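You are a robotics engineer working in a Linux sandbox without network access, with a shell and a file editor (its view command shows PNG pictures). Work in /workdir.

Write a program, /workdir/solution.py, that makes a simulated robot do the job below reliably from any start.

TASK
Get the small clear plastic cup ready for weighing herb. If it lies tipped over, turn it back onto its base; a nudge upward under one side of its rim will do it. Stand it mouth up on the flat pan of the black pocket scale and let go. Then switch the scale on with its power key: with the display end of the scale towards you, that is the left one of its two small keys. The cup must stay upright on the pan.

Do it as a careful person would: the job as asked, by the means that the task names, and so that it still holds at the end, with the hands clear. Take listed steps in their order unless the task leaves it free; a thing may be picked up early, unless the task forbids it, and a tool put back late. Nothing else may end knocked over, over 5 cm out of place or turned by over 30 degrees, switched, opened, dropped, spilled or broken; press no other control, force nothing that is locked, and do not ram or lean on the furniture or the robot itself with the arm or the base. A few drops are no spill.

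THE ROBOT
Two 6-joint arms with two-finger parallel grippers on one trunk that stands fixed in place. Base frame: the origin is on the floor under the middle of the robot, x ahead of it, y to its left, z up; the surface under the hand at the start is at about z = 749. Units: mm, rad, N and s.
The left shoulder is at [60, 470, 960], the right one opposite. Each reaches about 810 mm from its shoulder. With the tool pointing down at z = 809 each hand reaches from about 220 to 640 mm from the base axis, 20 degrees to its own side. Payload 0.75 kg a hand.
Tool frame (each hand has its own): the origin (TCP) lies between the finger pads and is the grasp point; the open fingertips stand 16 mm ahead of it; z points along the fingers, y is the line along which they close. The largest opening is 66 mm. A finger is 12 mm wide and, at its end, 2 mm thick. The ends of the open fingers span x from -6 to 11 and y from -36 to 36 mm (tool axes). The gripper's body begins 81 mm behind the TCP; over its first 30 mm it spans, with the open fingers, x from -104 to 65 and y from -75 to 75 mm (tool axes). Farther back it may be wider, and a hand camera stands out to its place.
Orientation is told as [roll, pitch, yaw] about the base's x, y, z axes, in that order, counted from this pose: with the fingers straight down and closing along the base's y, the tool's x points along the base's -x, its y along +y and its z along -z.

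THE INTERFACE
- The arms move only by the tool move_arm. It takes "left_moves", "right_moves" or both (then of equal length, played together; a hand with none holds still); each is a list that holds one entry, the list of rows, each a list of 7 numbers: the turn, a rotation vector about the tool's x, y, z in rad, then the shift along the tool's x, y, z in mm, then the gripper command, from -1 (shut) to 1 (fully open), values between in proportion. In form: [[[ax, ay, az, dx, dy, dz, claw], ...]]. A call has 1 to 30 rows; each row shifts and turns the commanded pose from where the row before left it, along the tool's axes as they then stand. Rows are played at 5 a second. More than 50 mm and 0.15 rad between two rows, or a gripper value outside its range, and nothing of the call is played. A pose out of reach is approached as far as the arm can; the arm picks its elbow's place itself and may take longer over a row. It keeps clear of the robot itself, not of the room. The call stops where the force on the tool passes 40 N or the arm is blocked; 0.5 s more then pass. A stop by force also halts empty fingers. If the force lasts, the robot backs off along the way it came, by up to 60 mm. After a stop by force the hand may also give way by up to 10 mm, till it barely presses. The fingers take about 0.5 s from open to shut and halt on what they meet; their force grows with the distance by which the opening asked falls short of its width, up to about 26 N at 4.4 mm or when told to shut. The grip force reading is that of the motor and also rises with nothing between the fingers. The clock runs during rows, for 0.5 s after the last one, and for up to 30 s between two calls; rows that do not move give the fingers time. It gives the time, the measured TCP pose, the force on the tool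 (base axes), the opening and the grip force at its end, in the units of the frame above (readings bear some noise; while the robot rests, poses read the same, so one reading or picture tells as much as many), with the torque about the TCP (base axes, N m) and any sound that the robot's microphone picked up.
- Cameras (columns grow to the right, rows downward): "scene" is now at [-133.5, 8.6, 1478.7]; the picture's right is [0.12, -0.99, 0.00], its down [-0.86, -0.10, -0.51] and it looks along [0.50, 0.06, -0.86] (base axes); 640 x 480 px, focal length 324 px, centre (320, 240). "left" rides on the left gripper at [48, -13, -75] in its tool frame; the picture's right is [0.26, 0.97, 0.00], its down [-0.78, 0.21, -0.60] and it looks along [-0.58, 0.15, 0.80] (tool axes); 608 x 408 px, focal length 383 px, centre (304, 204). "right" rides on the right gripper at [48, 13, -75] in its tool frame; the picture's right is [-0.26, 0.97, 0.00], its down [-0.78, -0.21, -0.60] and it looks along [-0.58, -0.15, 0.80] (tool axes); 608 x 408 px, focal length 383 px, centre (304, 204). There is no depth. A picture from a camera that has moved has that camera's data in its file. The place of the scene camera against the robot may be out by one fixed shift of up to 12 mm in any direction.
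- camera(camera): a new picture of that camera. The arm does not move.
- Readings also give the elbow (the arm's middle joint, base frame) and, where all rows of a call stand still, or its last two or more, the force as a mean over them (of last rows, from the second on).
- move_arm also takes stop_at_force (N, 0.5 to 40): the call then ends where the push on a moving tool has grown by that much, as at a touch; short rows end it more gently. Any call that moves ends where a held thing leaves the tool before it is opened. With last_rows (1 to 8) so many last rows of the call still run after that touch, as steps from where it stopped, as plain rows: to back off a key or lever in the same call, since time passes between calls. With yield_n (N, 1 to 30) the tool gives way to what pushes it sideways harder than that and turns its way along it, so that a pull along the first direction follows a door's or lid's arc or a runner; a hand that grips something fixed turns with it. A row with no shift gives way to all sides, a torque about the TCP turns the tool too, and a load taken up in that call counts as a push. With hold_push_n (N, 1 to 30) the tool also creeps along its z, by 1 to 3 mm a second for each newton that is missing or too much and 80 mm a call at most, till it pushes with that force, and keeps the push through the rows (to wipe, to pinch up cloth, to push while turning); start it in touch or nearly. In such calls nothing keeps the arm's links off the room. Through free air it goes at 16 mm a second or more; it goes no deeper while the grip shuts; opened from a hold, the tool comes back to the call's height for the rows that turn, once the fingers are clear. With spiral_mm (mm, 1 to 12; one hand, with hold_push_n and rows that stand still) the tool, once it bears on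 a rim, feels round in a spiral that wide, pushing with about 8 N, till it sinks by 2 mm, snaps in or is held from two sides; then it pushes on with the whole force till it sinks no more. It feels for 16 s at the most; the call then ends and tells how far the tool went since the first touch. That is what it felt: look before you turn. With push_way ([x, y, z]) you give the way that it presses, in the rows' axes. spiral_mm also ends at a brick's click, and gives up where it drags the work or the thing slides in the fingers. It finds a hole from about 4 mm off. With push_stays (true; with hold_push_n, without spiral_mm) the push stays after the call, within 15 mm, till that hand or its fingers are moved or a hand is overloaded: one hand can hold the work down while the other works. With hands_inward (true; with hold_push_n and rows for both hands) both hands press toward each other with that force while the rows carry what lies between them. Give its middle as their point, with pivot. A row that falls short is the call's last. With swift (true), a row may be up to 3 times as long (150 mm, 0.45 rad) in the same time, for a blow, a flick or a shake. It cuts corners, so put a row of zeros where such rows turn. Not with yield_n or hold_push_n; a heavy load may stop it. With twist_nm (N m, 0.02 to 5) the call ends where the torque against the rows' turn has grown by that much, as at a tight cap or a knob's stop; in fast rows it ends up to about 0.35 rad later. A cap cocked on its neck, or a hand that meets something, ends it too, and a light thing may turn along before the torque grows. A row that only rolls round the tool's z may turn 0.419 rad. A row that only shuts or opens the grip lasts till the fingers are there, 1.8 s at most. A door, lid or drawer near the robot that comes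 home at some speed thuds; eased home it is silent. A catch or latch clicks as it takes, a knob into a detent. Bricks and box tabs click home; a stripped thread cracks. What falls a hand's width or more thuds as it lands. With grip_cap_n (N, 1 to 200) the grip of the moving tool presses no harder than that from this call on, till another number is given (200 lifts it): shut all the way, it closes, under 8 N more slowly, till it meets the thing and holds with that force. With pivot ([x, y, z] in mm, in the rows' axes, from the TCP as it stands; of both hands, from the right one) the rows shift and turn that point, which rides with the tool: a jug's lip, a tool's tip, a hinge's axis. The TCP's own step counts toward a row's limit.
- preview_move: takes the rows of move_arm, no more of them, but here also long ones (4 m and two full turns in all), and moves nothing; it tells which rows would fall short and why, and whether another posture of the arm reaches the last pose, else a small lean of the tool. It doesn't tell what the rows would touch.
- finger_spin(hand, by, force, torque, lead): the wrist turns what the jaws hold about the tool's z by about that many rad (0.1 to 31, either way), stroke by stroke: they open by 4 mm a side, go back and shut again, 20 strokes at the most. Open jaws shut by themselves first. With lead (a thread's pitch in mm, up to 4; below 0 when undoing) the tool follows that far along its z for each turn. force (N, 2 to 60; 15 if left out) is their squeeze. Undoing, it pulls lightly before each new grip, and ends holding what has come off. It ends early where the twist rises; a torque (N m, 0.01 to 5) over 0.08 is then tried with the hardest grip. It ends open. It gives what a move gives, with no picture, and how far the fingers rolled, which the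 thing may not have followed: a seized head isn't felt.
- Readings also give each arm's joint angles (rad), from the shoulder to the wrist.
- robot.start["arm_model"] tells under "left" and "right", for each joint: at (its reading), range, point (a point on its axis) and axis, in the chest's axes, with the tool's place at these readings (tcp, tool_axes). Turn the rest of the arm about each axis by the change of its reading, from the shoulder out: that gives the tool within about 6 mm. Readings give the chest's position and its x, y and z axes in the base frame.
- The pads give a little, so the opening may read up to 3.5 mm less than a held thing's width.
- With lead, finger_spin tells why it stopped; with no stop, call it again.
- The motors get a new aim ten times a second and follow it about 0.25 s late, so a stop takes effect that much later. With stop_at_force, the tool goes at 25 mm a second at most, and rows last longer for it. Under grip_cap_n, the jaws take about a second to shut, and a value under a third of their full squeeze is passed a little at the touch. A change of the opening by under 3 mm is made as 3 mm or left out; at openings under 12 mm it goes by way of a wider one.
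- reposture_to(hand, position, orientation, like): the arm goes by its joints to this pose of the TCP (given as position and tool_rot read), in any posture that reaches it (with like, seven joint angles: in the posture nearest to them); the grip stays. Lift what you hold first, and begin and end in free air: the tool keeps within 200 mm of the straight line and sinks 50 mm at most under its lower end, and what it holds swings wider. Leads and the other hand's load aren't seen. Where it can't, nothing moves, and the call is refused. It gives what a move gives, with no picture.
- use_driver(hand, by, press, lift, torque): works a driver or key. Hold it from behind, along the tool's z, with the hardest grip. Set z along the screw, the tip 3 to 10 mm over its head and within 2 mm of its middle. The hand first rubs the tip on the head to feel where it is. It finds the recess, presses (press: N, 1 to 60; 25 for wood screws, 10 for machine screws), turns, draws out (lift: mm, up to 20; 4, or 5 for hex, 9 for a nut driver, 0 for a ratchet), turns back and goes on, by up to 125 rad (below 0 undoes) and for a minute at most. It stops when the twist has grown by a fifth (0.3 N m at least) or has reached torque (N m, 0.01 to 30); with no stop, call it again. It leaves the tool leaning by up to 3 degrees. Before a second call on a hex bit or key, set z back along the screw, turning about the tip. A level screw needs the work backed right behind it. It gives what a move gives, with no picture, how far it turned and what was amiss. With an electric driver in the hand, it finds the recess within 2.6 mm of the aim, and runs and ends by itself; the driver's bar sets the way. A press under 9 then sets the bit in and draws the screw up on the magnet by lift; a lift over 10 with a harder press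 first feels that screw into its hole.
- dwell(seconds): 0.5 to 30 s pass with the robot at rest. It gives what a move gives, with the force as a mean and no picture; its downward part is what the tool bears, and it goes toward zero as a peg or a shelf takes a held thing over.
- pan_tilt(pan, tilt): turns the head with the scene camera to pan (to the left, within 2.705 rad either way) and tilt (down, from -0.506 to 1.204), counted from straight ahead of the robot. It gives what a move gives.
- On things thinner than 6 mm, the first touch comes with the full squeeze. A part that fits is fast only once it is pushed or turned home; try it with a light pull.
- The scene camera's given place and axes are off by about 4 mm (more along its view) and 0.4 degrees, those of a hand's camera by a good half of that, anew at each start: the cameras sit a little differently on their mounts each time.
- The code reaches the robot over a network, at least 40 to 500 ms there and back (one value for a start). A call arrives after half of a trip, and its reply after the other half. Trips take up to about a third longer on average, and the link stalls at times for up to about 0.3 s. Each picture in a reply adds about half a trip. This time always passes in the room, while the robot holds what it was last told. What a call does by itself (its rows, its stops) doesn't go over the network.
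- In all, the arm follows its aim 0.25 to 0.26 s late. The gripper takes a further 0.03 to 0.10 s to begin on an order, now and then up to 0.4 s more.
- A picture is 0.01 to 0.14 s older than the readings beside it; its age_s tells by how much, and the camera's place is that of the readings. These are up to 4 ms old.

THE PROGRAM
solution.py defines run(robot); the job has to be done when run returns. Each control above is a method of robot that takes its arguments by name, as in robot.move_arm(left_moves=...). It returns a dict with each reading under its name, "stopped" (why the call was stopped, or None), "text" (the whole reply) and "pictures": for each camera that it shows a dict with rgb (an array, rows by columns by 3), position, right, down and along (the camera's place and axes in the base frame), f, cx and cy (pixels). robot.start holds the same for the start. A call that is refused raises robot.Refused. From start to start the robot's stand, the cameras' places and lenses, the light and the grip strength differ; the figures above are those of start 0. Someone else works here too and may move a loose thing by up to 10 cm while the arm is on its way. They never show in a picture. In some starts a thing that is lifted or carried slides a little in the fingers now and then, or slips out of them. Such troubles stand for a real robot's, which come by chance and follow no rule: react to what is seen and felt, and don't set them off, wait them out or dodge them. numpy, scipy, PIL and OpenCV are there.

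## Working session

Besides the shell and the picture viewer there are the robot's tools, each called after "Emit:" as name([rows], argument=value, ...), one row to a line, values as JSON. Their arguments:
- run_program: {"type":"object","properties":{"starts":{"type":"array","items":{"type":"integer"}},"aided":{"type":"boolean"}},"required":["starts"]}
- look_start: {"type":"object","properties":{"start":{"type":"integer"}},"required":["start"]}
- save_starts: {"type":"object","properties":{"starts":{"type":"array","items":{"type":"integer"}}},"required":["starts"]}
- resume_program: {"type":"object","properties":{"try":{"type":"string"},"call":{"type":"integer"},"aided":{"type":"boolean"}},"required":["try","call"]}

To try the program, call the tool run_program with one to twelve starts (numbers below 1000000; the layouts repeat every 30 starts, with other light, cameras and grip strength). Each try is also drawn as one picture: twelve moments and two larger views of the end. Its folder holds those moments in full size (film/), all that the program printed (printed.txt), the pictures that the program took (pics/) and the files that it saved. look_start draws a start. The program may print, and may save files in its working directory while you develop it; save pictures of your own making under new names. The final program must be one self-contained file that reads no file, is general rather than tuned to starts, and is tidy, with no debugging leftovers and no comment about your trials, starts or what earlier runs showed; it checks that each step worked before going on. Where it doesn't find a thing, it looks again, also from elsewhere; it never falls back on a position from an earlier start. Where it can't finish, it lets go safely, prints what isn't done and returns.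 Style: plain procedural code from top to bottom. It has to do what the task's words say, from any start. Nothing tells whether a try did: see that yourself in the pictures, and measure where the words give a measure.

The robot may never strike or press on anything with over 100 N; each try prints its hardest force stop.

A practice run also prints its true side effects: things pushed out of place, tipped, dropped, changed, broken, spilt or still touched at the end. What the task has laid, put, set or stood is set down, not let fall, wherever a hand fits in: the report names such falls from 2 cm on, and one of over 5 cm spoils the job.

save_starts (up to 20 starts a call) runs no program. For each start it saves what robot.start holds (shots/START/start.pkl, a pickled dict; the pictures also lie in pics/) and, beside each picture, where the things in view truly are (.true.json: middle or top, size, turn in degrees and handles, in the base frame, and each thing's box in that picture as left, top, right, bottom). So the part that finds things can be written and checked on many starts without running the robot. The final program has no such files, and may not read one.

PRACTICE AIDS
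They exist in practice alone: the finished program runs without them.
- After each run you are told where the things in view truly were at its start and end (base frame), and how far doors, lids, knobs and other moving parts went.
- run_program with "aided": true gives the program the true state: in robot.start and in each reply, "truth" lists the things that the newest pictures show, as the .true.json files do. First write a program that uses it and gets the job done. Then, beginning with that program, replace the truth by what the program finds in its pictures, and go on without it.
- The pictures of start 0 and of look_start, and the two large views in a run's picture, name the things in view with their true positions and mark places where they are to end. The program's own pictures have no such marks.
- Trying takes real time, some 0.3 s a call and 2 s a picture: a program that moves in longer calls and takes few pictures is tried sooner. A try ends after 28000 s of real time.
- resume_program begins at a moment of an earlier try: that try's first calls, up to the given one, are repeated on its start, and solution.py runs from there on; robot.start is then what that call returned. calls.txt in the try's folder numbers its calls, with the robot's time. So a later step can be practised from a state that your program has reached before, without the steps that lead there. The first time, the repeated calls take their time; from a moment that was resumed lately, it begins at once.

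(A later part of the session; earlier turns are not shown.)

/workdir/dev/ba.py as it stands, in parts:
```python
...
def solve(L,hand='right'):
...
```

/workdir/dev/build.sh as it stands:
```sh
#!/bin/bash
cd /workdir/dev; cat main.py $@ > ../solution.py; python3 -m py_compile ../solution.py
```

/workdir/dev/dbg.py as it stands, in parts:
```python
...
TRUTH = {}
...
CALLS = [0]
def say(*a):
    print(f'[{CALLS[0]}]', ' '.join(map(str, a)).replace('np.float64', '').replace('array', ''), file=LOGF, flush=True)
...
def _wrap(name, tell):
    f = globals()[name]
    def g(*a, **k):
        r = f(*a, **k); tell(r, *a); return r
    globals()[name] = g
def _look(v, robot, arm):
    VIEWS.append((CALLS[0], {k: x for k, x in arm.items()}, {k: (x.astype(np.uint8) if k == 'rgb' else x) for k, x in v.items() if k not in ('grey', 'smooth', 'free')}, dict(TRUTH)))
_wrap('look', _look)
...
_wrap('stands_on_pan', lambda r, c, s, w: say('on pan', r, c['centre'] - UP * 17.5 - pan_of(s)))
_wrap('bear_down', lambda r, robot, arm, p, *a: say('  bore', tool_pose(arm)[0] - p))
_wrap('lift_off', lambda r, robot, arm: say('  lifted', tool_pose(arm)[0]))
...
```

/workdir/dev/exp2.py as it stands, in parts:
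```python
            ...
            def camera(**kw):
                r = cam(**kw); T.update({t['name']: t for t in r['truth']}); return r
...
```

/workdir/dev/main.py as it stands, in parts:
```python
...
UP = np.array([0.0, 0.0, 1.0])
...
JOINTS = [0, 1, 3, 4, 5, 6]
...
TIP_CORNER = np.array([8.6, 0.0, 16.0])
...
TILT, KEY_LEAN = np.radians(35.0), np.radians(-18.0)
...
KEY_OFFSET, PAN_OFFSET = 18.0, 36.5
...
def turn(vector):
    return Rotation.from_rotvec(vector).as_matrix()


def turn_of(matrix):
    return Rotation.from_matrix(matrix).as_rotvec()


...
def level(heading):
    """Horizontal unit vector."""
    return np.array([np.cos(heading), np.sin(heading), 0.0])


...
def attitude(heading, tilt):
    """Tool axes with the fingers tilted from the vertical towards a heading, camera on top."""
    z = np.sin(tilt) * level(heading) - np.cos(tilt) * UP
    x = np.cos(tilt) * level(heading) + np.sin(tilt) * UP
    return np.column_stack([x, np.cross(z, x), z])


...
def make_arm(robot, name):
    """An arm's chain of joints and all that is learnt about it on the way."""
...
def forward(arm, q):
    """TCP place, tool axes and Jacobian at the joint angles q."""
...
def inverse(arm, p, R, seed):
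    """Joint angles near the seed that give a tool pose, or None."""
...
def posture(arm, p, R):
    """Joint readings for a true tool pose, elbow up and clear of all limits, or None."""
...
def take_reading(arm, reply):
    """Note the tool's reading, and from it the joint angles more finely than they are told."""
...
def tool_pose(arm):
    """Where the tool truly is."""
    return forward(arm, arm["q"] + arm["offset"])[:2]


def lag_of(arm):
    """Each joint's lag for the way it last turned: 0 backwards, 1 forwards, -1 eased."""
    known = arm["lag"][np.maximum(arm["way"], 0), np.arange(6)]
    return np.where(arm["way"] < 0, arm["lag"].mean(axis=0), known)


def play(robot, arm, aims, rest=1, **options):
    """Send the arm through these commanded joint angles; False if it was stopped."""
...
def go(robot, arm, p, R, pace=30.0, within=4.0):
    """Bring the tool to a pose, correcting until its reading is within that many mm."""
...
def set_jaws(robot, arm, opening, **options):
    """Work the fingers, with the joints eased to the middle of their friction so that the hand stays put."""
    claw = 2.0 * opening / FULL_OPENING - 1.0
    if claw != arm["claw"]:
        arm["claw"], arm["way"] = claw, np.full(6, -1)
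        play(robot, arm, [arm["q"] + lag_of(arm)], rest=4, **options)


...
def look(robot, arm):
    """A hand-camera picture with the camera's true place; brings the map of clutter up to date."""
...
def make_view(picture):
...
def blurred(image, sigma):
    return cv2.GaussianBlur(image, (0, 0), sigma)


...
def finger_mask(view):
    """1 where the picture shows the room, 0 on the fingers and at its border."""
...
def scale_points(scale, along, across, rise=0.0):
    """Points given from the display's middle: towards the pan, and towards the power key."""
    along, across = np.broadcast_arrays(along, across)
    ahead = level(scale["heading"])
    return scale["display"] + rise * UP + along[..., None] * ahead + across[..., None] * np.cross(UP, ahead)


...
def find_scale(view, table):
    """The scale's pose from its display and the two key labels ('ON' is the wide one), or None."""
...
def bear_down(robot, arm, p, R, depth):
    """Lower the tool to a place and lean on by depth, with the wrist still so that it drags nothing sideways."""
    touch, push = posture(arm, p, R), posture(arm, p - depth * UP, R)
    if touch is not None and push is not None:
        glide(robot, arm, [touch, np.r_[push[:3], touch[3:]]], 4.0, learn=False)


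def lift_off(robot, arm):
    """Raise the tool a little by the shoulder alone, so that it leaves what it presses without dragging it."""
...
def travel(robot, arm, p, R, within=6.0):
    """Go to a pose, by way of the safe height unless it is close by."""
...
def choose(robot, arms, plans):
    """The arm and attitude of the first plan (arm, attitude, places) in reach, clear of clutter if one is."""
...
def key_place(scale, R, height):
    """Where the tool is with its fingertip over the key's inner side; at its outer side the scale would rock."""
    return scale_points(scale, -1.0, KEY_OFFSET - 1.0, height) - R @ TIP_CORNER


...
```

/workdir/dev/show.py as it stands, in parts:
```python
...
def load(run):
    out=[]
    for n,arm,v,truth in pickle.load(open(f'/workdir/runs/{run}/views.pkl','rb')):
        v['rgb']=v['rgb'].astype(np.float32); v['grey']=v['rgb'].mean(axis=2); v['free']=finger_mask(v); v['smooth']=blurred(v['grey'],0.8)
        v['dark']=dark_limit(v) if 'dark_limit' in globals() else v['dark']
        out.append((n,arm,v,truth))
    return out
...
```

```bash
cd /workdir; cat > dev/exp3.py <<'E'

import pickle
np.set_printoptions(suppress=True, precision=1, linewidth=200)
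def restore(run, call):
    n, arm, v, truth = [v for v in pickle.load(open(f'/workdir/runs/{run}/views.pkl', 'rb')) if v[0] == call][0]
    v['rgb'] = v['rgb'].astype(np.float32); v['grey'] = v['rgb'].mean(axis=2); v['free'] = finger_mask(v); v['smooth'] = blurred(v['grey'], 0.8)
    return arm, v
DATA, LAST = [], {}
def spy(robot, arm):
    mv = robot.move_arm
    def move_arm(**kw):
        r = mv(**kw)
        a = dict(arm); take_reading(a, r)
        qc = inverse(arm, *arm['aim'], a['q'])
        LAST['F'] = np.array(r[arm['name'] + '_ft_force'])
        DATA.append((qc, a['q'], LAST['F'], np.array(r[arm['name'] + '_ft_torque']), forward(arm, a['q'])[2]))
        return r
    robot.move_arm = move_arm
def tell(robot, arm, label, scale):
    T = {t['name']: t for t in robot.camera(camera=arm['name'])['truth']}
    p, R = tool_pose(arm)
    tip = p + R @ TIP_CORNER - scale_points(scale, 0.0, KEY_OFFSET)
    S = T['pocket scale']
    print(label, 'tip', tip, 'key', T.get('scale power key', {}).get('now'), 'scale', S['tilt'], S['centre'][:2], S['yaw'], 'F', LAST['F'], 'lag', 1000 * (inverse(arm, *arm['aim'], arm['q']) - arm['q']), 'q', 1000 * (arm['q'] - LAST.setdefault('q0', arm['q'])))
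def run(robot):
    arm, v = restore('030_start51', 90)
    spy(robot, arm)
    seen = find_scale(v, arm['table'])
    R = attitude(0.002 + np.radians(170), KEY_LEAN)
    print(1000 * arm['lag'], arm['way'])
    print(forward(arm, arm['q'])[2][:3])
    go(robot, arm, key_place(seen, R, 8.0), R, 10.0, 1.5)
    tell(robot, arm, 'above', seen)
    print(arm['way'], 1000 * (posture(arm, key_place(seen, R, 0.0), R) - arm['q']), 1000 * (posture(arm, key_place(seen, R, -6.0), R) - arm['q']))
    bear_down(robot, arm, key_place(seen, R, 0.0), R, 6.0)
    print(arm['way'])
    tell(robot, arm, 'down', seen)
    aim = inverse(arm, *arm["aim"], arm["q"])
    arm["way"][1] = 0
    goal = arm["q"][1] - 0.02 + lag_of(arm)[1]
    for a in np.linspace(aim[1], goal, 11)[1:]:
        aim[1] = a
        play(robot, arm, [aim])
        tell(robot, arm, 'up', seen)
    pickle.dump(DATA, open('data.pkl', 'wb'))
E
dev/build.sh exp3.py
```

```text
(no output)
```

Emit:
resume_program(try="030_start51", call=90, aided=true)

```text
start 51: the program ran to its end; ended at 135 s after 28 calls; force stops 0; side effects: none; picture: runs/032_start51/film.png
truly, at the start (base frame, mm): weighing cup middle [413.0, 14.0, 767.0], turned -158.0 degrees; scale pan top [442.0, -100.0, 763.0], turned -90.0 degrees; scale power key middle [406.0, -82.0, 761.0], slid to -0.0 (shut 0.0, open 1.0); dial middle [400.0, 110.0, 797.0], turned to -0.0 degrees (shut 0.0, open 355.0); kitchen timer middle [400.0, 110.0, 766.0], turned -90.0 degrees; scale tare key middle [406.0, -118.0, 761.0], slid to -0.0 (shut 0.0, open 1.0); tea bag middle [560.0, 245.0, 753.0]; pocket scale middle [430.0, -100.0, 756.0], turned -90.0 degrees; spare plastic liner sheet middle [615.0, 71.0, 749.0], its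 own corners [[505.0, 156.0, 749.0], [505.0, -14.0, 749.0], [725.0, -14.0, 750.0], [725.0, 156.0, 749.0]], 100% lying open; tea bag middle [650.0, 235.0, 753.0]; sponge middle [565.0, 455.0, 765.0]; wooden pestle middle [663.0, -323.0, 766.0], turned 16.0 degrees; open filter bag middle [750.0, 295.0, 784.0]; filling beaker middle [750.0, 295.0, 772.0], turned -90.0 degrees; cereal bowl middle [735.0, 425.0, 779.0], turned -90.0 degrees; wooden mortar middle [646.0, -524.0, 805.0], turned -90.0 degrees
truly, at the end (base frame, mm): scale power key middle [406.0, -82.0, 761.0], slid to -0.0 (shut 0.0, open 1.0); pocket scale middle [430.0, -100.0, 756.0], turned -90.0 degrees; scale tare key middle [406.0, -118.0, 761.0], slid to -0.0 (shut 0.0, open 1.0); dial middle [400.0, 110.0, 797.0], turned to -0.0 degrees (shut 0.0, open 355.0); kitchen timer middle [400.0, 110.0, 766.0], turned -90.0 degrees; spare plastic liner sheet middle [615.0, 71.0, 749.0], its own corners [[505.0, 156.0, 749.0], [505.0, -14.0, 749.0], [725.0, -14.0, 750.0], [725.0, 156.0, 749.0]], 100% lying open; wooden pestle middle [663.0, -323.0, 766.0], turned 16.0 degrees; tea bag middle [560.0, 245.0, 753.0]; tea bag middle [650.0, 235.0, 753.0]; sponge middle [565.0, 455.0, 765.0]; cardboard box middle [843.0, -114.0, 799.0], turned -94.0 degrees; stacked drawstring tea bag middle [859.0, -132.0, 813.0], turned -98.0 degrees
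truly, parts that move: scale power key slides from 0 (shut) to 1 (open) mm: -0 at the start, -0 to 1 on the way, -0 at the end; dial turns from 0 (shut) to 355 (open) degrees: -0 at the start, -0 to -0 on the way, -0 at the end; scale tare key slides from 0 (shut) to 1 (open) mm: -0 at the start, -0 to -0 on the way, -0 at the end
[[ -3.4 -24.9  27.4  -3.3 -22.3  -1.4]
 [  2.4 -16.7   9.7   2.    2.6  -8.2]] [0 1 1 0 0 1]
[[-392.3  -86.5 -204.9 -130.5  -79.    -0. ]
 [ 340.6 -120.4 -285.2   62.3 -181.7   -0.1]
 [   0.  -517.3 -288.5  -40.3  -25.1   -0. ]]
above tip [-1.7 -1.1  7.8] key -0.0 scale 0 [430.0, -100.0] -90.0 F [-3.7 -3.3 -5.9] lag [ -5.  -26.9  -0.1   4.6 -15.9  -5.6] q [0. 0. 0. 0. 0. 0.]
[0 0 0 1 0 0] [ -1.3  14.9   2.9  -6.7 -20.7  10.9] [ -1.3  27.1   3.5 -11.1 -32.5  17.4]
[0 1 1 0 0 1]
down tip [-0.4 -0.  -1.6] key 1.0 scale 0 [430.0, -100.0] -90.0 F [-0.3  1.5  9.1] lag [-4.4 19.7  4.6  2.8 -5.5 -1.7] q [ -1.5  18.2   3.3  -8.5 -29.7  14.3]
up tip [-0.4 -0.  -1.7] key 1.0 scale 0 [430.0, -100.0] -90.0 F [-4.6 -5.5  6.1] lag [-4.4 12.8  4.5  2.9 -5.3 -1.8] q [ -1.5  18.4   3.3  -8.6 -29.9  14.4]
up tip [-0.5 -0.1 -1.6] key 1.0 scale 0 [430.0, -100.0] -90.0 F [-5.5 -7.6  4. ] lag [-3.8  6.7  4.2  0.8 -5.1  5.1] q [ -2.1  17.9   3.6  -6.5 -30.    7.5]
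up tip [-0.4 -0.1 -1.4] key 1.0 scale 0 [430.0, -100.0] -90.0 F [2.8 5.4 2.4] lag [-3.6 -0.5  6.4 -0.3 -8.2  1.5] q [ -2.3  18.4   1.5  -5.4 -27.   11. ]
up tip [-0.3 -0.1 -1.4] key 1.0 scale 0 [430.0, -100.0] -90.0 F [3.2 7.7 0.6] lag [-3.6 -6.5  5.   0.8 -5.9  1.6] q [ -2.4  17.8   2.9  -6.6 -29.3  11. ]
up tip [-0.3 -0.2 -1.3] key 1.0 scale 0 [430.0, -100.0] -90.0 F [-0.7 -0.6 -2.6] lag [ -2.6 -12.7   4.9  -2.6  -5.9   6.8] q [ -3.4  17.4   2.9  -3.2 -29.2   5.7]
up tip [-0.  -0.1 -0.9] key 0.8 scale 0 [430.0, -100.0] -90.0 F [ 5.2 10.5 -3.2] lag [ -3.6 -19.7   7.    1.   -9.2  -2.9] q [ -2.3  17.8   0.9  -6.7 -26.   15.4]
up tip [ 0.  -0.  -0.6] key 0.6 scale 0 [430.0, -100.0] -90.0 F [ 9.  15.8 -5.4] lag [ -2.9 -24.5   4.4   0.2  -5.4  -1.8] q [ -3.   16.    3.5  -5.9 -29.8  14.3]
up tip [-0.1 -0.5 -0.2] key 0.2 scale 0 [430.0, -100.0] -90.0 F [-1.3  0.4 -7.9] lag [ -2.5 -31.5   7.4  -2.4 -12.3   3.8] q [ -3.4  16.3   0.5  -3.3 -22.9   8.8]
up tip [ 1.  -0.1  2.2] key -0.0 scale 0 [430.0, -100.0] -90.0 F [ 6.6  8.5 -7.7] lag [ -2.4 -33.6   7.    1.7 -11.5   4.1] q [ -3.5  11.8   0.9  -7.5 -23.6   8.4]
up tip [1.6 1.2 5.4] key -0.0 scale 0 [430.0, -100.0] -90.0 F [ 4.1  7.3 -7.5] lag [ -2.7 -33.9   7.1   0.7 -10.8   1.5] q [ -3.2   5.4   0.8  -6.5 -24.4  11.1]
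```

```bash
cd /workdir; python3 - <<'E'
s=open('dev/exp3.py').read()
s=s[:s.index('def run(robot)')]+'''def run(robot):
    arm, v = restore('030_start51', 90)
    spy(robot, arm)
    seen = find_scale(v, arm['table'])
    take_reading(arm, robot.start)
    aim = arm['q'] + [0, 0.02, 0, 0, 0, 0]
    arm['aim'] = forward(arm, aim)[:2]
    LAST['F'] = np.array(robot.start['right_ft_force'])
    tell(robot, arm, 'down', seen)
    for a in np.linspace(aim[1], aim[1] - 0.07, 11)[1:]:
        aim[1] = a
        play(robot, arm, [aim])
        tell(robot, arm, 'up', seen)
'''
open('dev/exp3.py','w').write(s)
d=open('dev/dbg.py').read()
d=d.replace("{k: x for k, x in arm.items()}","__import__('copy').deepcopy(arm)")
d=d.replace("_wrap('bear_down', lambda r, robot, arm, p, *a: say('  bore', tool_pose(arm)[0] - p))","_wrap('bear_down', lambda r, robot, arm, p, *a: say('  bore', tool_pose(arm)[0] - p, 'lag', 1000 * (inverse(arm, *arm['aim'], arm['q']) - arm['q']), 'table', 1000 * arm['lag'].ravel(), arm['way']))")
open('dev/dbg.py','w').write(d)
E
dev/build.sh exp3.py
```

```text
(no output)
```

Emit:
resume_program(try="030_start51", call=92, aided=true)

```text
start 51: the program ran to its end; ended at 131 s after 21 calls; force stops 0; side effects: none; picture: runs/033_start51/film.png
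truly, at the start (base frame, mm): weighing cup middle [413.0, 14.0, 767.0], turned -158.0 degrees; scale pan top [442.0, -100.0, 763.0], turned -90.0 degrees; scale power key middle [406.0, -82.0, 761.0], slid to -0.0 (shut 0.0, open 1.0); dial middle [400.0, 110.0, 797.0], turned to -0.0 degrees (shut 0.0, open 355.0); kitchen timer middle [400.0, 110.0, 766.0], turned -90.0 degrees; scale tare key middle [406.0, -118.0, 761.0], slid to -0.0 (shut 0.0, open 1.0); tea bag middle [560.0, 245.0, 753.0]; pocket scale middle [430.0, -100.0, 756.0], turned -90.0 degrees; spare plastic liner sheet middle [615.0, 71.0, 749.0], its own corners [[505.0, 156.0, 749.0], [505.0, -14.0, 749.0], [725.0, -14.0, 750.0], [725.0, 156.0, 749.0]], 100% lying open; tea bag middle [650.0, 235.0, 753.0]; sponge middle [565.0, 455.0, 765.0]; wooden pestle middle [663.0, -323.0, 766.0], turned 16.0 degrees; open filter bag middle [750.0, 295.0, 784.0]; filling beaker middle [750.0, 295.0, 772.0], turned -90.0 degrees; cereal bowl middle [735.0, 425.0, 779.0], turned -90.0 degrees; wooden mortar middle [646.0, -524.0, 805.0], turned -90.0 degrees
truly, at the end (base frame, mm): scale power key middle [408.0, -77.0, 761.0], slid to -0.0 (shut 0.0, open 1.0); scale tare key middle [406.0, -113.0, 761.0], slid to -0.0 (shut 0.0, open 1.0); pocket scale middle [431.0, -97.0, 756.0], turned -94.0 degrees; dial middle [400.0, 110.0, 797.0], turned to -0.0 degrees (shut 0.0, open 355.0); kitchen timer middle [400.0, 110.0, 766.0], turned -90.0 degrees; spare plastic liner sheet middle [615.0, 71.0, 749.0], its own corners [[505.0, 156.0, 749.0], [505.0, -14.0, 749.0], [725.0, -14.0, 750.0], [725.0, 156.0, 749.0]], 100% lying open; wooden pestle middle [663.0, -323.0, 766.0], turned 16.0 degrees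; tea bag middle [560.0, 245.0, 753.0]; tea bag middle [650.0, 235.0, 753.0]; sponge middle [565.0, 455.0, 765.0]; cardboard box middle [843.0, -114.0, 799.0], turned -94.0 degrees
truly, parts that move: scale power key slides from 0 (shut) to 1 (open) mm: -0 at the start, -0 to 1 on the way, -0 at the end; dial turns from 0 (shut) to 355 (open) degrees: -0 at the start, -0 to -0 on the way, -0 at the end; scale tare key slides from 0 (shut) to 1 (open) mm: -0 at the start, -0 to -0 on the way, -0 at the end
down tip [-2.5 -3.  -1.5] key 1.0 scale 1 [430.0, -100.0] -90.0 F [-12.1 -16.1  10.7] lag [ 0. 20.  0. -0. -0.  0.] q [0. 0. 0. 0. 0. 0.]
up tip [-2.5 -2.8 -1.3] key 1.0 scale 0 [430.0, -100.0] -90.0 F [-10.7 -16.3   8.4] lag [ 0.6 12.6  2.1 -3.4 -1.9  3.3] q [-0.6  0.4 -2.1  3.4  1.9 -3.3]
up tip [-2.2 -2.6 -1.1] key 1.0 scale 0 [430.0, -99.0] -90.0 F [-11.6 -15.6   7.1] lag [ 0.2  5.9  1.9 -0.9 -0.6  1.2] q [-0.2  0.1 -1.8  0.9  0.6 -1.2]
up tip [-1.9 -2.  -1.4] key 1.0 scale 0 [431.0, -99.0] -91.0 F [ 0.  -0.5  3.1] lag [ 0.3 -2.6  3.5 -1.3  0.7 -0.2] q [-0.3  1.6 -3.5  1.3 -0.7  0.2]
up tip [-1.9 -1.9 -1.3] key 0.9 scale 0 [431.0, -99.0] -91.0 F [-6.1 -8.   0.3] lag [ 0.2 -9.7  4.  -1.4  0.2 -0.1] q [-0.2  1.6 -4.   1.4 -0.2  0.1]
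up tip [-1.9 -1.8 -1. ] key 0.3 scale 0 [431.0, -99.0] -91.0 F [-1.  -1.2 -0.5] lag [  1.2 -15.9   4.2  -4.9   0.6   1.5] q [-1.2  0.9 -4.2  4.9 -0.6 -1.5]
up tip [-0.8 -1.2 -0.4] key -0.0 scale 0 [431.0, -97.0] -94.0 F [ 2.2  2.  -3. ] lag [  0.8 -22.1   4.    1.    4.   -5.5] q [-0.8  0.1 -4.  -1.  -4.   5.5]
up tip [-0.7 -1.   0. ] key -0.0 scale 0 [431.0, -97.0] -94.0 F [ 2.3  3.8 -5.2] lag [  0.9 -28.6   4.8   0.3   3.4  -2.7] q [-0.9 -0.4 -4.8 -0.3 -3.4  2.7]
up tip [-0.5 -0.3  0.5] key -0.0 scale 0 [431.0, -97.0] -94.0 F [ 8.8 12.3 -7.3] lag [  0.3 -34.7   4.5   1.8   6.4  -3.2] q [-0.3 -1.3 -4.5 -1.9 -6.4  3.2]
up tip [-0.5 -0.1  1.9] key -0.0 scale 0 [431.0, -97.0] -94.0 F [ 1.7  1.8 -8.7] lag [  1.  -38.8   4.8  -2.5   4.8   0.3] q [-1.  -4.2 -4.8  2.5 -4.8 -0.3]
up tip [1.3 2.9 8. ] key -0.0 scale 0 [431.0, -97.0] -94.0 F [ 2.9  4.6 -8.1] lag [  0.4 -34.5   5.8  -0.8   8.5  -3.8] q [ -0.4 -15.5  -5.8   0.8  -8.5   3.8]
```

```bash
cd /workdir; ls runs/*/data.pkl; python3 - <<'E'
import pickle,numpy as np,glob
np.set_printoptions(suppress=True,precision=2,linewidth=200)
D=pickle.load(open('runs/032_start51/data.pkl','rb'))
for qc,q,F,T,J in D:
    Jm=J.copy(); Jm[:3]/=1000
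    print(Jm.T@np.r_[F,T], (1000*(qc-q)).round(1))
for f in glob.glob('runs/*/data.pkl'):
    D=pickle.load(open(f,'rb'))
    tau=np.array([np.r_[J[:3]/1000,J[3:]].T@np.r_[F,T] for qc,q,F,T,J in D]); lag=np.array([qc-q for qc,q,*_ in D])
    print(f,len(D))
    for j in range(6):
        k,b=np.polyfit(lag[:,j],tau[:,j],1); print('  ',j,round(k,1),round(b,2),'corr',np.corrcoef(lag[:,j],tau[:,j])[0,1].round(2),'res',np.std(tau[:,j]-k*lag[:,j]-b).round(3))
E
```

```text
runs/017_start15/data.pkl
runs/032_start51/data.pkl
[ 0.82 -3.   -2.97 -0.03 -0.88  0.06] [-2.3 12.5  2.2  2.8 -1.   2.7]
[-0.2  -2.42 -1.37 -0.36 -0.36 -0.1 ] [ 2.6 17.3 -1.8  2.5  2.1  2.7]
[-1.7   1.21  5.23  0.13  3.25 -0.  ] [ 0.7  9.7 -4.1  6.1 -9.5 -5.5]
[-0.45  3.4   1.98  0.23  0.52  0.02] [ -4.2 -26.2  -2.1   6.8 -12.7 -10.5]
[ 0.33  3.93  3.47  0.46  1.08 -0.03] [ -5.  -26.9  -0.1   4.6 -15.9  -5.6]
[ 0.5  -4.49 -2.49 -0.16 -0.04  0.02] [-4.4 19.7  4.6  2.8 -5.5 -1.7]
[ 0.03 -2.2   0.62  0.04  0.85 -0.02] [-4.4 12.8  4.5  2.9 -5.3 -1.8]
[-0.35 -0.66  2.07  0.05  1.42 -0.04] [-3.8  6.7  4.2  0.8 -5.1  5.1]
[ 0.6  -1.98 -2.53 -0.04 -0.89  0.07] [-3.6 -0.5  6.4 -0.3 -8.2  1.5]
[ 1.28 -1.37 -2.76 -0.05 -1.23 -0.02] [-3.6 -6.5  5.   0.8 -5.9  1.6]
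[ 0.22  1.11  0.65  0.07 -0.2  -0.05] [ -2.6 -12.7   4.9  -2.6  -5.9   6.8]
[ 1.39 -0.15 -3.1   0.22 -1.96  0.12] [ -3.6 -19.7   7.    1.   -9.2  -2.9]
[ 1.75 -0.03 -4.74  0.   -3.    0.04] [ -2.9 -24.5   4.4   0.2  -5.4  -1.8]
[ 0.79  3.8   1.98  0.42 -0.18 -0.04] [ -2.5 -31.5   7.4  -2.4 -12.3   3.8]
[ 0.27  2.23 -1.65  0.05 -1.73  0.06] [ -2.4 -33.6   7.    1.7 -11.5   4.1]
[ 0.99  2.62 -0.76  0.03 -1.3  -0.14] [ -2.7 -33.9   7.1   0.7 -10.8   1.5]
runs/017_start15/data.pkl 26
   0 -121.3 0.2 corr -0.38 res 0.65
   1 -98.3 -0.99 corr -0.66 res 1.9
   2 -433.2 1.86 corr -0.86 res 1.889
   3 -1.0 0.01 corr -0.01 res 0.329
   4 171.7 0.75 corr 0.38 res 1.863
   5 2.3 0.01 corr 0.24 res 0.055
runs/032_start51/data.pkl 16
   0 -168.3 -0.08 corr -0.39 res 0.746
   1 -111.5 -0.83 corr -0.84 res 1.356
   2 -391.7 0.98 corr -0.51 res 2.31
   3 4.1 0.06 corr 0.05 res 0.195
   4 -50.0 -0.67 corr -0.15 res 1.445
   5 -3.4 -0.0 corr -0.24 res 0.062
```

```bash
cd /workdir; cat > dev/exp4.py <<'E'

def on_arc(arm, p, R, height):
    q = posture(arm, p, R) + arm["offset"]
    q[1] += height / forward(arm, q)[2][2, 1]
    return forward(arm, q)[:2]

def swing(robot, arm, z, lean=np.zeros(3), pace=4.0):
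    """shoulder alone to height z; the lean is added over the last stretch"""
    aim = inverse(arm, *arm["aim"], arm["q"])
    p, _, jacobian = forward(arm, arm["q"] + arm["offset"])
    arm["way"][1] = int(z < p[2])
    count = int(abs(z - p[2]) / pace) + 1
    aims = []
    for k in range(1, count + 1):
        q = aim.copy()
        q[1] = arm["q"][1] + k / count * (z - p[2]) / jacobian[2, 1] + lag_of(arm)[1]
        aims.append(q)
    if np.any(lean):
        aims.append(aims[-1] + np.r_[np.linalg.solve(jacobian[:3, :3], lean), 0, 0, 0])
    play(robot, arm, aims)

def switch_on(robot, arms, scale, depth):
    rng = np.random.default_rng(1)
    attitudes = [attitude(scale["heading"] + np.radians(skew), KEY_LEAN) for skew in (170, 180, 160, 150, 195, 135)]
    arm, R = choose(robot, arms, [(arm, R, [key_place(scale, R, 28.0), key_place(scale, R, -depth)]) for arm in arms for R in attitudes])
    set_jaws(robot, arm, 0.0)
    travel(robot, arm, key_place(scale, R, 28.0), R, 3.0)
    seen = find_scale(look(robot, arm), arm["table"])
    for rep in range(REPS):
        for kind in KINDS:
            before = (np.array(TRUTH['pocket scale']['centre']), TRUTH['pocket scale']['yaw'], seen['on'])
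            p = key_place(seen, R, 0.0)
            inward = -np.cross(UP, level(seen['heading']))
            n0 = CALLS[0]
            if kind == 'A':
                go(robot, arm, key_place(seen, R, 8.0), R, 10.0, 1.5)
                bear_down(robot, arm, p, R, 6.0)
            else:
                go(robot, arm, *on_arc(arm, p, R, 8.0), 10.0, 1.5)
                swing(robot, arm, p[2] - kind[0], kind[1] * inward)
            calls = CALLS[0] - n0
            q1, down = arm['q'].copy(), tool_pose(arm)[0]
            lift_off(robot, arm)
            up, _, J = forward(arm, arm['q'] + arm['offset'])
            release = up - down - J[:3, 1] * (up - down)[2] / J[2, 1]
            go(robot, arm, key_place(seen, R, 45.0) + rng.uniform(-15, 15, 3), R, 25.0, 25.0)
            go(robot, arm, key_place(seen, R, 28.0), R, 30.0, 3.0)
            now = find_scale(look(robot, arm), arm["table"])
            if not now: say('PRESS lost', kind); return True
            say('PRESS', str(kind).replace(' ', ''), *(down - p).round(1), *release[:2].round(1), *(now['display'] - seen['display'])[:2].round(1), round(np.degrees(now['heading'] - seen['heading']), 1), int(now['on'] != before[2]), calls)
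            seen = now
    return True
REPS, KINDS = 4, ['A', (6, 0), (6, 3), (4, 2)]
E
cat > dev/press.py <<'E'
import sys,glob,numpy as np,collections
np.set_printoptions(suppress=True,precision=1,linewidth=200)
D=collections.defaultdict(list)
for r in sys.argv[1:]:
  for f in sorted(glob.glob(f'/workdir/runs/{r}*/log.txt')):
    for l in open(f):
        w=l.split()
        if len(w)>2 and w[1]=='PRESS':
            if w[2]=='lost': print(f,l)
            else: D[w[2]].append([float(x) for x in w[3:]])
print('        land x y z | release x y | scale dx dy dyaw | toggled calls')
for k,v in D.items():
    v=np.array(v); print(k,len(v)); print('  mean',v.mean(0).round(2)); print('  sd  ',v.std(0)); print('  min ',v.min(0)); print('  max ',v.max(0),'toggled',int(v[:,8].sum()))
E
dev/build.sh exp4.py dbg.py
```

```text
(no output)
```

Emit:
run_program(starts=[51,52,1,2], aided=true)

```text
start 51: the program ran to its end; ended at 221 s after 188 calls; force stops 0; side effects: none; picture: runs/034_start51/film.png
truly, at the start (base frame, mm): weighing cup middle [413.0, 14.0, 767.0], turned -158.0 degrees; scale pan top [442.0, -100.0, 763.0], turned -90.0 degrees; scale power key middle [406.0, -82.0, 761.0], slid to -0.0 (shut 0.0, open 1.0); dial middle [400.0, 110.0, 797.0], turned to -0.0 degrees (shut 0.0, open 355.0); kitchen timer middle [400.0, 110.0, 766.0], turned -90.0 degrees; scale tare key middle [406.0, -118.0, 761.0], slid to -0.0 (shut 0.0, open 1.0); tea bag middle [560.0, 245.0, 753.0]; pocket scale middle [430.0, -100.0, 756.0], turned -90.0 degrees; spare plastic liner sheet middle [615.0, 71.0, 749.0], its own corners [[505.0, 156.0, 749.0], [505.0, -14.0, 749.0], [725.0, -14.0, 750.0], [725.0, 156.0, 749.0]], 100% lying open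; tea bag middle [650.0, 235.0, 753.0]; sponge middle [565.0, 455.0, 765.0]; wooden pestle middle [663.0, -323.0, 766.0], turned 16.0 degrees; open filter bag middle [750.0, 295.0, 784.0]; filling beaker middle [750.0, 295.0, 772.0], turned -90.0 degrees; cereal bowl middle [735.0, 425.0, 779.0], turned -90.0 degrees; wooden mortar middle [646.0, -524.0, 805.0], turned -90.0 degrees
truly, at the end (base frame, mm): weighing cup middle [448.0, -100.0, 781.0], turned -116.0 degrees; scale pan top [447.0, -101.0, 763.0], turned -90.0 degrees; scale power key middle [410.0, -83.0, 761.0], slid to -0.0 (shut 0.0, open 1.0); dial middle [400.0, 110.0, 797.0], turned to -0.0 degrees (shut 0.0, open 355.0); scale tare key middle [410.0, -119.0, 761.0], slid to -0.0 (shut 0.0, open 1.0); kitchen timer middle [400.0, 110.0, 766.0], turned -90.0 degrees; pocket scale middle [434.0, -101.0, 756.0], turned -90.0 degrees; tea bag middle [560.0, 245.0, 753.0]; sponge middle [565.0, 455.0, 765.0]; wooden pestle middle [663.0, -323.0, 766.0], turned 16.0 degrees
truly, parts that move: scale power key slides from 0 (shut) to 1 (open) mm: -0 at the start, -0 to 1 on the way, -0 at the end; dial turns from 0 (shut) to 355 (open) degrees: -0 at the start, -0 to -0 on the way, -0 at the end; scale tare key slides from 0 (shut) to 1 (open) mm: -0 at the start, -0 to -0 on the way, -0 at the end
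The cup stands on the pan and the scale is on.

start 52: the program ran to its end; ended at 263 s after 177 calls; force stops 0; side effects: none; picture: runs/034_start52/film.png
truly, at the start (base frame, mm): weighing cup middle [413.0, 15.0, 767.0], turned -158.0 degrees; scale pan top [443.0, -100.0, 763.0], turned -90.0 degrees; scale power key middle [406.0, -82.0, 761.0], slid to -0.0 (shut 0.0, open 1.0); dial middle [400.0, 110.0, 797.0], turned to -0.0 degrees (shut 0.0, open 355.0); scale tare key middle [406.0, -118.0, 761.0], slid to -0.0 (shut 0.0, open 1.0); pocket scale middle [430.0, -100.0, 756.0], turned -90.0 degrees; kitchen timer middle [400.0, 110.0, 766.0], turned -90.0 degrees; wooden pestle middle [663.0, -323.0, 766.0], turned 16.0 degrees; tea bag middle [560.0, 245.0, 753.0]; spare plastic liner sheet middle [615.0, 71.0, 749.0], its own corners [[505.0, 156.0, 749.0], [505.0, -14.0, 749.0], [725.0, -13.0, 750.0], [725.0, 156.0, 749.0]], 100% lying open; wooden mortar middle [646.0, -524.0, 805.0], turned -90.0 degrees; sealed sachet middle [764.0, -181.0, 797.0], turned -94.0 degrees; sealed sachet middle [765.0, -185.0, 796.0], turned -94.0 degrees; sealed sachet middle [763.0, -163.0, 797.0], turned -94.0 degrees; sealed sachet middle [766.0, -177.0, 796.0], turned -94.0 degrees; sealed sachet middle [766.0, -173.0, 797.0], turned -94.0 degrees
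truly, at the end (base frame, mm): weighing cup middle [445.0, -98.0, 781.0], turned -117.0 degrees; scale pan top [444.0, -99.0, 763.0], turned -92.0 degrees; scale power key middle [408.0, -80.0, 761.0], slid to -0.0 (shut 0.0, open 1.0); dial middle [400.0, 110.0, 797.0], turned to -0.0 degrees (shut 0.0, open 355.0); scale tare key middle [407.0, -116.0, 761.0], slid to -0.0 (shut 0.0, open 1.0); kitchen timer middle [400.0, 110.0, 766.0], turned -90.0 degrees; pocket scale middle [431.0, -99.0, 756.0], turned -92.0 degrees; tea bag middle [560.0, 245.0, 753.0]; sponge middle [565.0, 455.0, 765.0]; wooden pestle middle [663.0, -323.0, 766.0], turned 16.0 degrees
truly, parts that move: scale power key slides from 0 (shut) to 1 (open) mm: -0 at the start, -0 to 1 on the way, -0 at the end; dial turns from 0 (shut) to 355 (open) degrees: -0 at the start, -0 to -0 on the way, -0 at the end; scale tare key slides from 0 (shut) to 1 (open) mm: -0 at the start, -0 to -0 on the way, -0 at the end
The cup stands on the pan and the scale is on.

start 1: the program ran to its end; ended at 216 s after 189 calls; force stops 0; side effects: none; picture: runs/034_start1/film.png
truly, at the start (base frame, mm): weighing cup middle [463.0, 64.0, 767.0], turned -158.0 degrees; scale pan top [492.0, -50.0, 763.0], turned -90.0 degrees; dial middle [450.0, 160.0, 797.0], turned to -0.0 degrees (shut 0.0, open 355.0); kitchen timer middle [450.0, 160.0, 766.0], turned -90.0 degrees; scale tare key middle [456.0, -68.0, 761.0], slid to -0.0 (shut 0.0, open 1.0); pocket scale middle [480.0, -50.0, 756.0], turned -90.0 degrees; tea bag middle [610.0, 295.0, 753.0]
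truly, at the end (base frame, mm): weighing cup middle [494.0, -48.0, 781.0], turned -122.0 degrees; scale pan top [493.0, -50.0, 763.0], turned -93.0 degrees; dial middle [450.0, 160.0, 797.0], turned to -0.0 degrees (shut 0.0, open 355.0); kitchen timer middle [450.0, 160.0, 766.0], turned -90.0 degrees; scale tare key middle [455.0, -66.0, 761.0], slid to -0.0 (shut 0.0, open 1.0); pocket scale middle [480.0, -49.0, 756.0], turned -93.0 degrees; tea bag middle [610.0, 295.0, 753.0]
truly, parts that move: dial turns from 0 (shut) to 355 (open) degrees: -0 at the start, -0 to -0 on the way, -0 at the end; scale tare key slides from 0 (shut) to 1 (open) mm: -0 at the start, -0 to -0 on the way, -0 at the end; scale power key slides from 0 (shut) to 1 (open) mm: -0 at the start, -0 to 1 on the way, -0 at the end
The cup stands on the pan and the scale is on.

start 2: the program ran to its end; ended at 192 s after 163 calls; force stops 0; side effects: none; picture: runs/034_start2/film.png
truly, at the start (base frame, mm): weighing cup middle [363.0, 14.0, 767.0], turned -158.0 degrees; scale pan top [392.0, -100.0, 763.0], turned -90.0 degrees; dial middle [350.0, 110.0, 797.0], turned to -0.0 degrees (shut 0.0, open 355.0); kitchen timer middle [350.0, 110.0, 766.0], turned -90.0 degrees; pocket scale middle [380.0, -100.0, 756.0], turned -90.0 degrees; tea bag middle [510.0, 245.0, 753.0]; spare plastic liner sheet middle [565.0, 71.0, 749.0], its own corners [[455.0, 156.0, 749.0], [455.0, -14.0, 749.0], [675.0, -14.0, 750.0], [675.0, 156.0, 749.0]], 100% lying open; tea bag middle [600.0, 235.0, 753.0]; wooden pestle middle [613.0, -323.0, 766.0], turned 16.0 degrees; sealed sachet middle [713.0, -163.0, 797.0], turned -94.0 degrees; sealed sachet middle [713.0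, -155.0, 797.0], turned -94.0 degrees; sealed sachet middle [714.0, -181.0, 797.0], turned -94.0 degrees; sealed sachet middle [713.0, -151.0, 796.0], turned -94.0 degrees; sealed sachet middle [714.0, -159.0, 796.0], turned -94.0 degrees; sealed sachet middle [715.0, -185.0, 796.0], turned -94.0 degrees; sealed sachet middle [715.0, -146.0, 797.0], turned -94.0 degrees
truly, at the end (base frame, mm): weighing cup middle [396.0, -97.0, 781.0], turned -114.0 degrees; scale pan top [393.0, -100.0, 763.0], turned -90.0 degrees; dial middle [350.0, 110.0, 797.0], turned to -0.0 degrees (shut 0.0, open 355.0); kitchen timer middle [350.0, 110.0, 766.0], turned -90.0 degrees; pocket scale middle [381.0, -100.0, 756.0], turned -90.0 degrees; tea bag middle [510.0, 245.0, 753.0]; sponge middle [515.0, 455.0, 765.0]; wooden pestle middle [613.0, -323.0, 766.0], turned 16.0 degrees; tea bag middle [600.0, 235.0, 753.0]; wooden mortar middle [596.0, -524.0, 805.0], turned -90.0 degrees
truly, parts that move: dial turns from 0 (shut) to 355 (open) degrees: -0 at the start, -0 to -0 on the way, -0 at the end; scale power key slides from 0 (shut) to 1 (open) mm: -0 at the start, -0 to 1 on the way, -0 at the end; scale tare key slides from 0 (shut) to 1 (open) mm: -0 at the start, -0 to -0 on the way, -0 at the end
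The cup stands on the pan and the scale is on.
```

```bash
cd /workdir; python3 dev/press.py 034; grep -h "PRESS\|FAILED" runs/034_start51/log.txt runs/034_start2/log.txt; grep -h bore runs/034_*/log.txt | cut -c1-200 | head -20; grep -h "None" runs/034_start51/log.txt | head
```

```text
        land x y z | release x y | scale dx dy dyaw | toggled calls
A 16
  mean [ 0.4 -0.  -1.4 -0.2 -0.2  0.2  0.3 -0.2  1.   3.4]
  sd   [0.7 1.1 0.2 0.9 0.8 0.4 0.6 0.6 0.  1.6]
  min  [-1.  -1.7 -1.7 -1.2 -2.2 -0.5 -0.4 -1.7  1.   2. ]
  max  [ 1.7  2.2 -1.   2.   1.1  1.1  1.9  0.3  1.   6. ] toggled 16
(6,0) 16
  mean [ 0.3  0.1 -1.4 -0.2 -0.1  0.2  0.  -0.1  1.   3. ]
  sd   [1.2 0.8 0.3 0.6 0.7 0.3 0.3 0.2 0.  1.3]
  min  [-1.  -1.3 -1.9 -1.2 -1.2 -0.3 -0.5 -0.6  1.   2. ]
  max  [ 3.2  2.2 -0.9  1.   2.   0.7  0.6  0.1  1.   6. ] toggled 16
(6,3) 16
  mean [ 0.  -0.5 -1.5 -0.2 -2.  -0.  -0.1 -0.1  1.   3.6]
  sd   [1.  1.3 0.3 0.9 1.2 0.3 0.6 0.6 0.  1.4]
  min  [-1.7 -2.7 -2.2 -2.  -3.6 -0.4 -0.7 -2.   1.   2. ]
  max  [ 2.4  2.  -1.1  1.4  0.1  0.9  1.7  0.3  1.   6. ] toggled 16
(4,2) 16
  mean [ 0.4  0.1 -1.2 -0.3 -1.1  0.1 -0.1  0.1  0.9  3.4]
  sd   [1.1 0.9 0.6 0.8 0.9 0.2 0.3 0.3 0.3 1.4]
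  min  [-1.1 -1.3 -1.8 -1.4 -3.3 -0.2 -0.7 -0.5  0.   2. ]
  max  [3.2 1.8 0.3 1.2 0.1 0.4 0.5 0.5 1.  6. ] toggled 14
[61] PRESS A -0.2 -1.1 -1.7 -0.9 -0.5 0.1 -0.3 0.1 1 3
[72] PRESS (6,0) -0.7 -1.3 -1.9 -0.4 -0.0 0.5 -0.2 -0.1 1 6
[81] PRESS (6,3) 1.0 0.2 -1.1 0.5 0.1 0.9 -0.4 0.1 1 4
[88] PRESS (4,2) 0.5 -0.8 -1.2 0.7 -3.3 -0.1 -0.7 0.4 1 2
[93]   GO FAILED [405.4 -91.9 788.9] [2.7 4.5 4.3]
[99] PRESS A 1.7 1.3 -1.6 -0.7 -2.2 -0.0 -0.3 0.3 1 6
[106] PRESS (6,0) -0.8 0.5 -1.6 -0.3 -0.8 -0.2 -0.0 -0.0 1 2
[114] PRESS (6,3) -1.7 -1.4 -2.1 -0.3 -1.6 0.2 -0.3 0.3 1 4
[121] PRESS (4,2) -0.4 -1.3 -1.6 -0.4 -0.7 0.0 -0.5 0.5 1 3
[129] PRESS A -0.3 -0.4 -1.6 -1.2 -0.5 -0.2 -0.0 0.1 1 4
[136] PRESS (6,0) 2.4 -0.6 -1.2 0.7 0.3 0.7 0.2 -0.1 1 3
[146] PRESS (6,3) 1.2 -2.6 -2.0 0.3 -3.1 -0.1 -0.5 0.2 1 5
[155] PRESS (4,2) -0.7 0.4 -1.8 -1.4 -0.6 0.1 0.1 -0.1 1 5
[162] PRESS A -0.2 -1.0 -1.5 1.0 1.0 1.1 1.8 -1.7 1 2
[168] PRESS (6,0) 0.3 0.9 -1.7 -0.8 2.0 0.6 0.6 -0.6 1 2
[174] PRESS (6,3) -0.6 0.4 -1.4 1.4 -3.0 -0.0 -0.4 0.3 1 2
[183] PRESS (4,2) 1.4 -0.2 -1.6 0.0 -0.5 0.3 -0.1 -0.1 1 4
[54] PRESS A 0.3 0.8 -1.2 -0.7 0.4 0.3 0.3 -0.0 1 2
[62] PRESS (6,0) -0.6 0.1 -1.2 0.0 -0.1 -0.3 0.3 0.0 1 4
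[68] PRESS (6,3) -0.5 -1.2 -1.3 -0.4 -1.2 0.3 -0.7 0.0 1 2
[74] PRESS (4,2) -1.1 -0.3 -0.9 -0.6 -0.6 -0.0 -0.1 0.1 1 2
[80] PRESS A 0.7 2.2 -1.5 0.3 -0.6 0.2 -0.0 -0.2 1 2
[86] PRESS (6,0) 0.4 -0.5 -0.9 -1.1 -0.1 0.3 0.6 0.1 1 2
[93] PRESS (6,3) 0.3 0.2 -1.3 0.5 -3.6 0.1 -0.6 0.2 1 3
[99] PRESS (4,2) 0.9 0.5 -0.8 0.8 -0.5 -0.2 -0.2 -0.0 1 2
[105] PRESS A 0.7 -1.7 -1.4 0.0 -0.5 -0.5 0.7 -0.2 1 2
[112] PRESS (6,0) -0.7 -0.7 -1.6 1.0 0.5 0.7 -0.2 -0.0 1 3
[119] PRESS (6,3) -0.0 1.2 -1.3 -0.9 -0.8 -0.4 -0.3 0.1 1 2
[126] PRESS (4,2) -0.8 -0.1 -1.6 -0.3 -1.3 0.2 0.2 0.2 1 3
[133] PRESS A -1.0 -0.1 -1.4 -1.2 0.1 -0.1 0.1 -0.1 1 3
[141] PRESS (6,0) -0.3 -0.1 -1.5 -0.0 -1.2 -0.1 -0.3 0.0 1 3
[149] PRESS (6,3) -1.5 -1.5 -1.7 -1.1 -2.1 0.2 -0.3 0.2 1 4
[158] PRESS (4,2) -1.1 -0.8 -1.2 -0.7 -0.2 -0.1 -0.3 -0.0 1 5
[42]   bore [-1.6  0.1 -2.1] lag [ 2.2 13.8  4.4 -5.5 -2.2  2.9] table [ -2.8 -37.7  -6.6  -6.8  -2.8  -3.5   2.7  11.3   8.    3.   -2.3   5.7] [1 1 1 1 0 0]
[55]   bore [-0.2 -0.2 -1.5] lag [-3.2 18.6  5.9  1.3 -2.1 -1.4] table [ -2.7 -31.8   2.1  -1.3  -6.7  -1.7   2.8   9.3   8.7  -0.9  -5.4   5.8] [0 1 1 0 0 1]
[94]   bore [ 0.3  1.1 -1.7] lag [-5.3 16.4  6.  -0.2 -3.1  0.6] table [ -4.8 -35.2  -2.4  -0.7  -9.1  -3.    1.4  10.2   3.3   1.3  -2.8  -0.4] [0 1 1 0 0 1]
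[125]   bore [ 0.8  0.6 -1.4] lag [ 3.3 16.6  2.6  1.5 -3.8  2.5] table [ -3.3 -35.9  -8.   -1.8   0.2  -3.6   4.   13.9   3.3   3.    2.6   6.8] [1 1 0 0 0 1]
[159]   bore [ 1.  -0.8 -1.2] lag [ 2.7 15.9 10.1  2.4 -7.9  3.7] table [ -2.4 -31.8  -1.4   0.2  -8.2  -3.2   1.1   8.6   8.    3.3   7.2  -2.1] [1 1 1 0 0 1]
[39]   bore [ 0.4  1.5 -0.9] lag [ 1.5 18.3 -6.1 -5.4 -6.4  6.2] table [ -2.3 -26.9 -10.9  -0.4  -8.7   5.3   3.9  16.9   4.7  -4.7   3.3   4.5] [1 1 0 1 0 0]
[50]   bore [ 0.3  0.8 -1.2] lag [ 1.6 20.4 -1.8  5.7 -2.9  0.6] table [ -2.9 -23.9  -5.1   2.8  -4.9  -1.6   2.5  11.9   8.3  -6.7  -0.7  -1.9] [1 1 0 0 0 1]
[76]   bore [ 0.7  2.2 -1.5] lag [-2.2 21.2 -4.7  4.3 -0.4 -4.8] table [ -1.6 -24.8  -8.6   1.6  -9.3  -1.3   2.3  13.7   9.8   8.4   2.5  -0.9] [0 1 0 0 0 1]
[101]   bore [ 0.7 -1.7 -1.4] lag [-0.8 23.9  1.1  5.1  0.3 -4.3] table [ -4.3 -28.4  -9.1   4.8  -3.9  -5.5   1.5  11.8   5.    6.9   6.8  -7.7] [0 1 1 0 0 1]
[129]   bore [-1.  -0.1 -1.4] lag [-0.1 20.8  6.6  7.3 -5.3 -3.3] table [ -3.5 -29.8  -2.1   7.6  -4.5  -6.7   1.5  11.    6.1   5.8  -2.4  -2.1] [1 1 1 0 0 1]
[44]   bore [-0.6  0.  -2. ] lag [  3.3   6.8  -0.3   3.2 -12.2  -2.6] table [ -3.4 -37.4  -0.7   0.4 -10.6 -11.3   2.8   6.1  20.3   9.   -4.6  -8.8] [1 1 0 1 0 0]
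[57]   bore [-0.2 -1.1 -1.7] lag [-5.  13.4 13.1  7.8 -5.7 -3.3] table [ -3.2 -34.4   4.6  -4.  -10.6   2.2   3.4   2.6  18.6   4.2  -7.9   6.1] [0 1 1 0 0 1]
[94]   bore [ 1.7  1.3 -1.6] lag [-2.8 13.9 14.8  1.2 -5.9 -2. ] table [ -4.3 -34.6   1.4  -1.1 -13.7  -5.2   3.    7.6   9.8   3.2  -5.8  -1.7] [0 1 1 0 0 1]
[125]   bore [-0.3 -0.4 -1.6] lag [ 1.1 15.9  8.4 -1.4 -2.2  0.9] table [ -2.7 -36.7  -1.9  -1.1  -5.4  -8.8   0.7   6.    9.7   6.3  -2.7   1. ] [1 1 1 0 0 1]
[157]   bore [-0.2 -1.  -1.5] lag [-2.6 21.   1.8 -0.7 -9.1  3.5] table [ -2.8 -35.7  -0.5  -1.6  -4.6  -6.4   1.5  12.6   7.4   3.   -3.6   4.3] [0 1 0 0 0 1]
[42]   bore [-0.4  1.1 -0.9] lag [  1.9   9.1  -2.1 -10.7  -6.8  11.2] table [ -0.6 -34.6  -4.    6.5  -4.1   0.8   1.8   7.7  11.5   0.3   2.9  -5.6] [1 1 0 1 0 0]
[53]   bore [-0.1 -1.4 -1.3] lag [ 2.3 17.1  9.9  8.7 -6.6 -7. ] table [ -0.7 -26.8  -6.6   6.9 -11.1  -5.8   0.8   4.6  15.4  -0.4   1.4  -4.2] [1 1 1 0 0 1]
[79]   bore [-0.4 -0.7 -1. ] lag [ 1.8 16.5 11.2  9.1 -6.4 -3.5] table [ -2.6 -36.1  -3.3   4.4  -7.9  -6.5   2.7   5.1  14.   11.6   9.   -1.6] [1 1 1 0 0 1]
[114]   bore [ 1.1  1.2 -1.5] lag [ 2.9 14.4  1.6  8.4 -4.9 -2.3] table [ -0.7 -38.3   0.2   1.8 -14.   -4.3   3.5   6.6  11.7  10.5   2.    0.3] [1 1 0 0 0 1]
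[142]   bore [ 1.7 -0.1 -1.2] lag [ 0.3 14.7 -2.7  5.6 -3.2 -3.8] table [ -2.4 -35.7  -6.2   3.9  -6.7  -8.1   4.1   6.9  11.4   6.1  -0.8  -3.5] [0 1 0 0 0 1]
[24]   scale None true ([430.0, -100.0, 756.0], 0, -90.0)
```

```bash
cd /workdir; cat > dev/exp5.py <<'E'

np.set_printoptions(suppress=True, precision=1, linewidth=200)
def run(robot):
    arm = make_arm(robot, 'right')
    go(robot, arm, np.array([400., -80, 900]), attitude(np.radians(170), KEY_LEAN))
    aim = inverse(arm, *arm['aim'], arm['q'])
    q0 = None
    for k in range(12):
        aim[1] += 0.006
        p, R = arm['aim']; g, gR, _ = forward(arm, aim)
        r = robot.move_arm(right_moves=[[[*map(float, turn_of(R.T @ gR)), *map(float, R.T @ (g - p)), 1.0], [0.] * 6 + [1.0]]])
        arm['aim'] = (g, gR)
        take_reading(arm, r)
        coarse = np.array(r['right_joint angles'])[JOINTS]
        q0 = coarse if q0 is None else q0
        pic = make_view(robot.camera(camera='right')['pictures']['right']) if k % 2 == 0 else None
        if pic:
            Rc = turn(turn_of(pic["axes"] @ arm["camera"][1].T))
            qv = inverse(arm, pic["eye"] - Rc @ arm["camera"][0], Rc, arm["q"])
        print('coarse', 1000 * (coarse - q0), 'fine', 1000 * (arm['q'] - q0), 'pos', forward(arm, coarse)[0] - arm['read'][0], 'rot', 1000 * turn_of(forward(arm, coarse)[1] @ arm['read'][1].T), pic and 1000 * (qv - q0))
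E
dev/build.sh exp5.py
```

```text
(no output)
```

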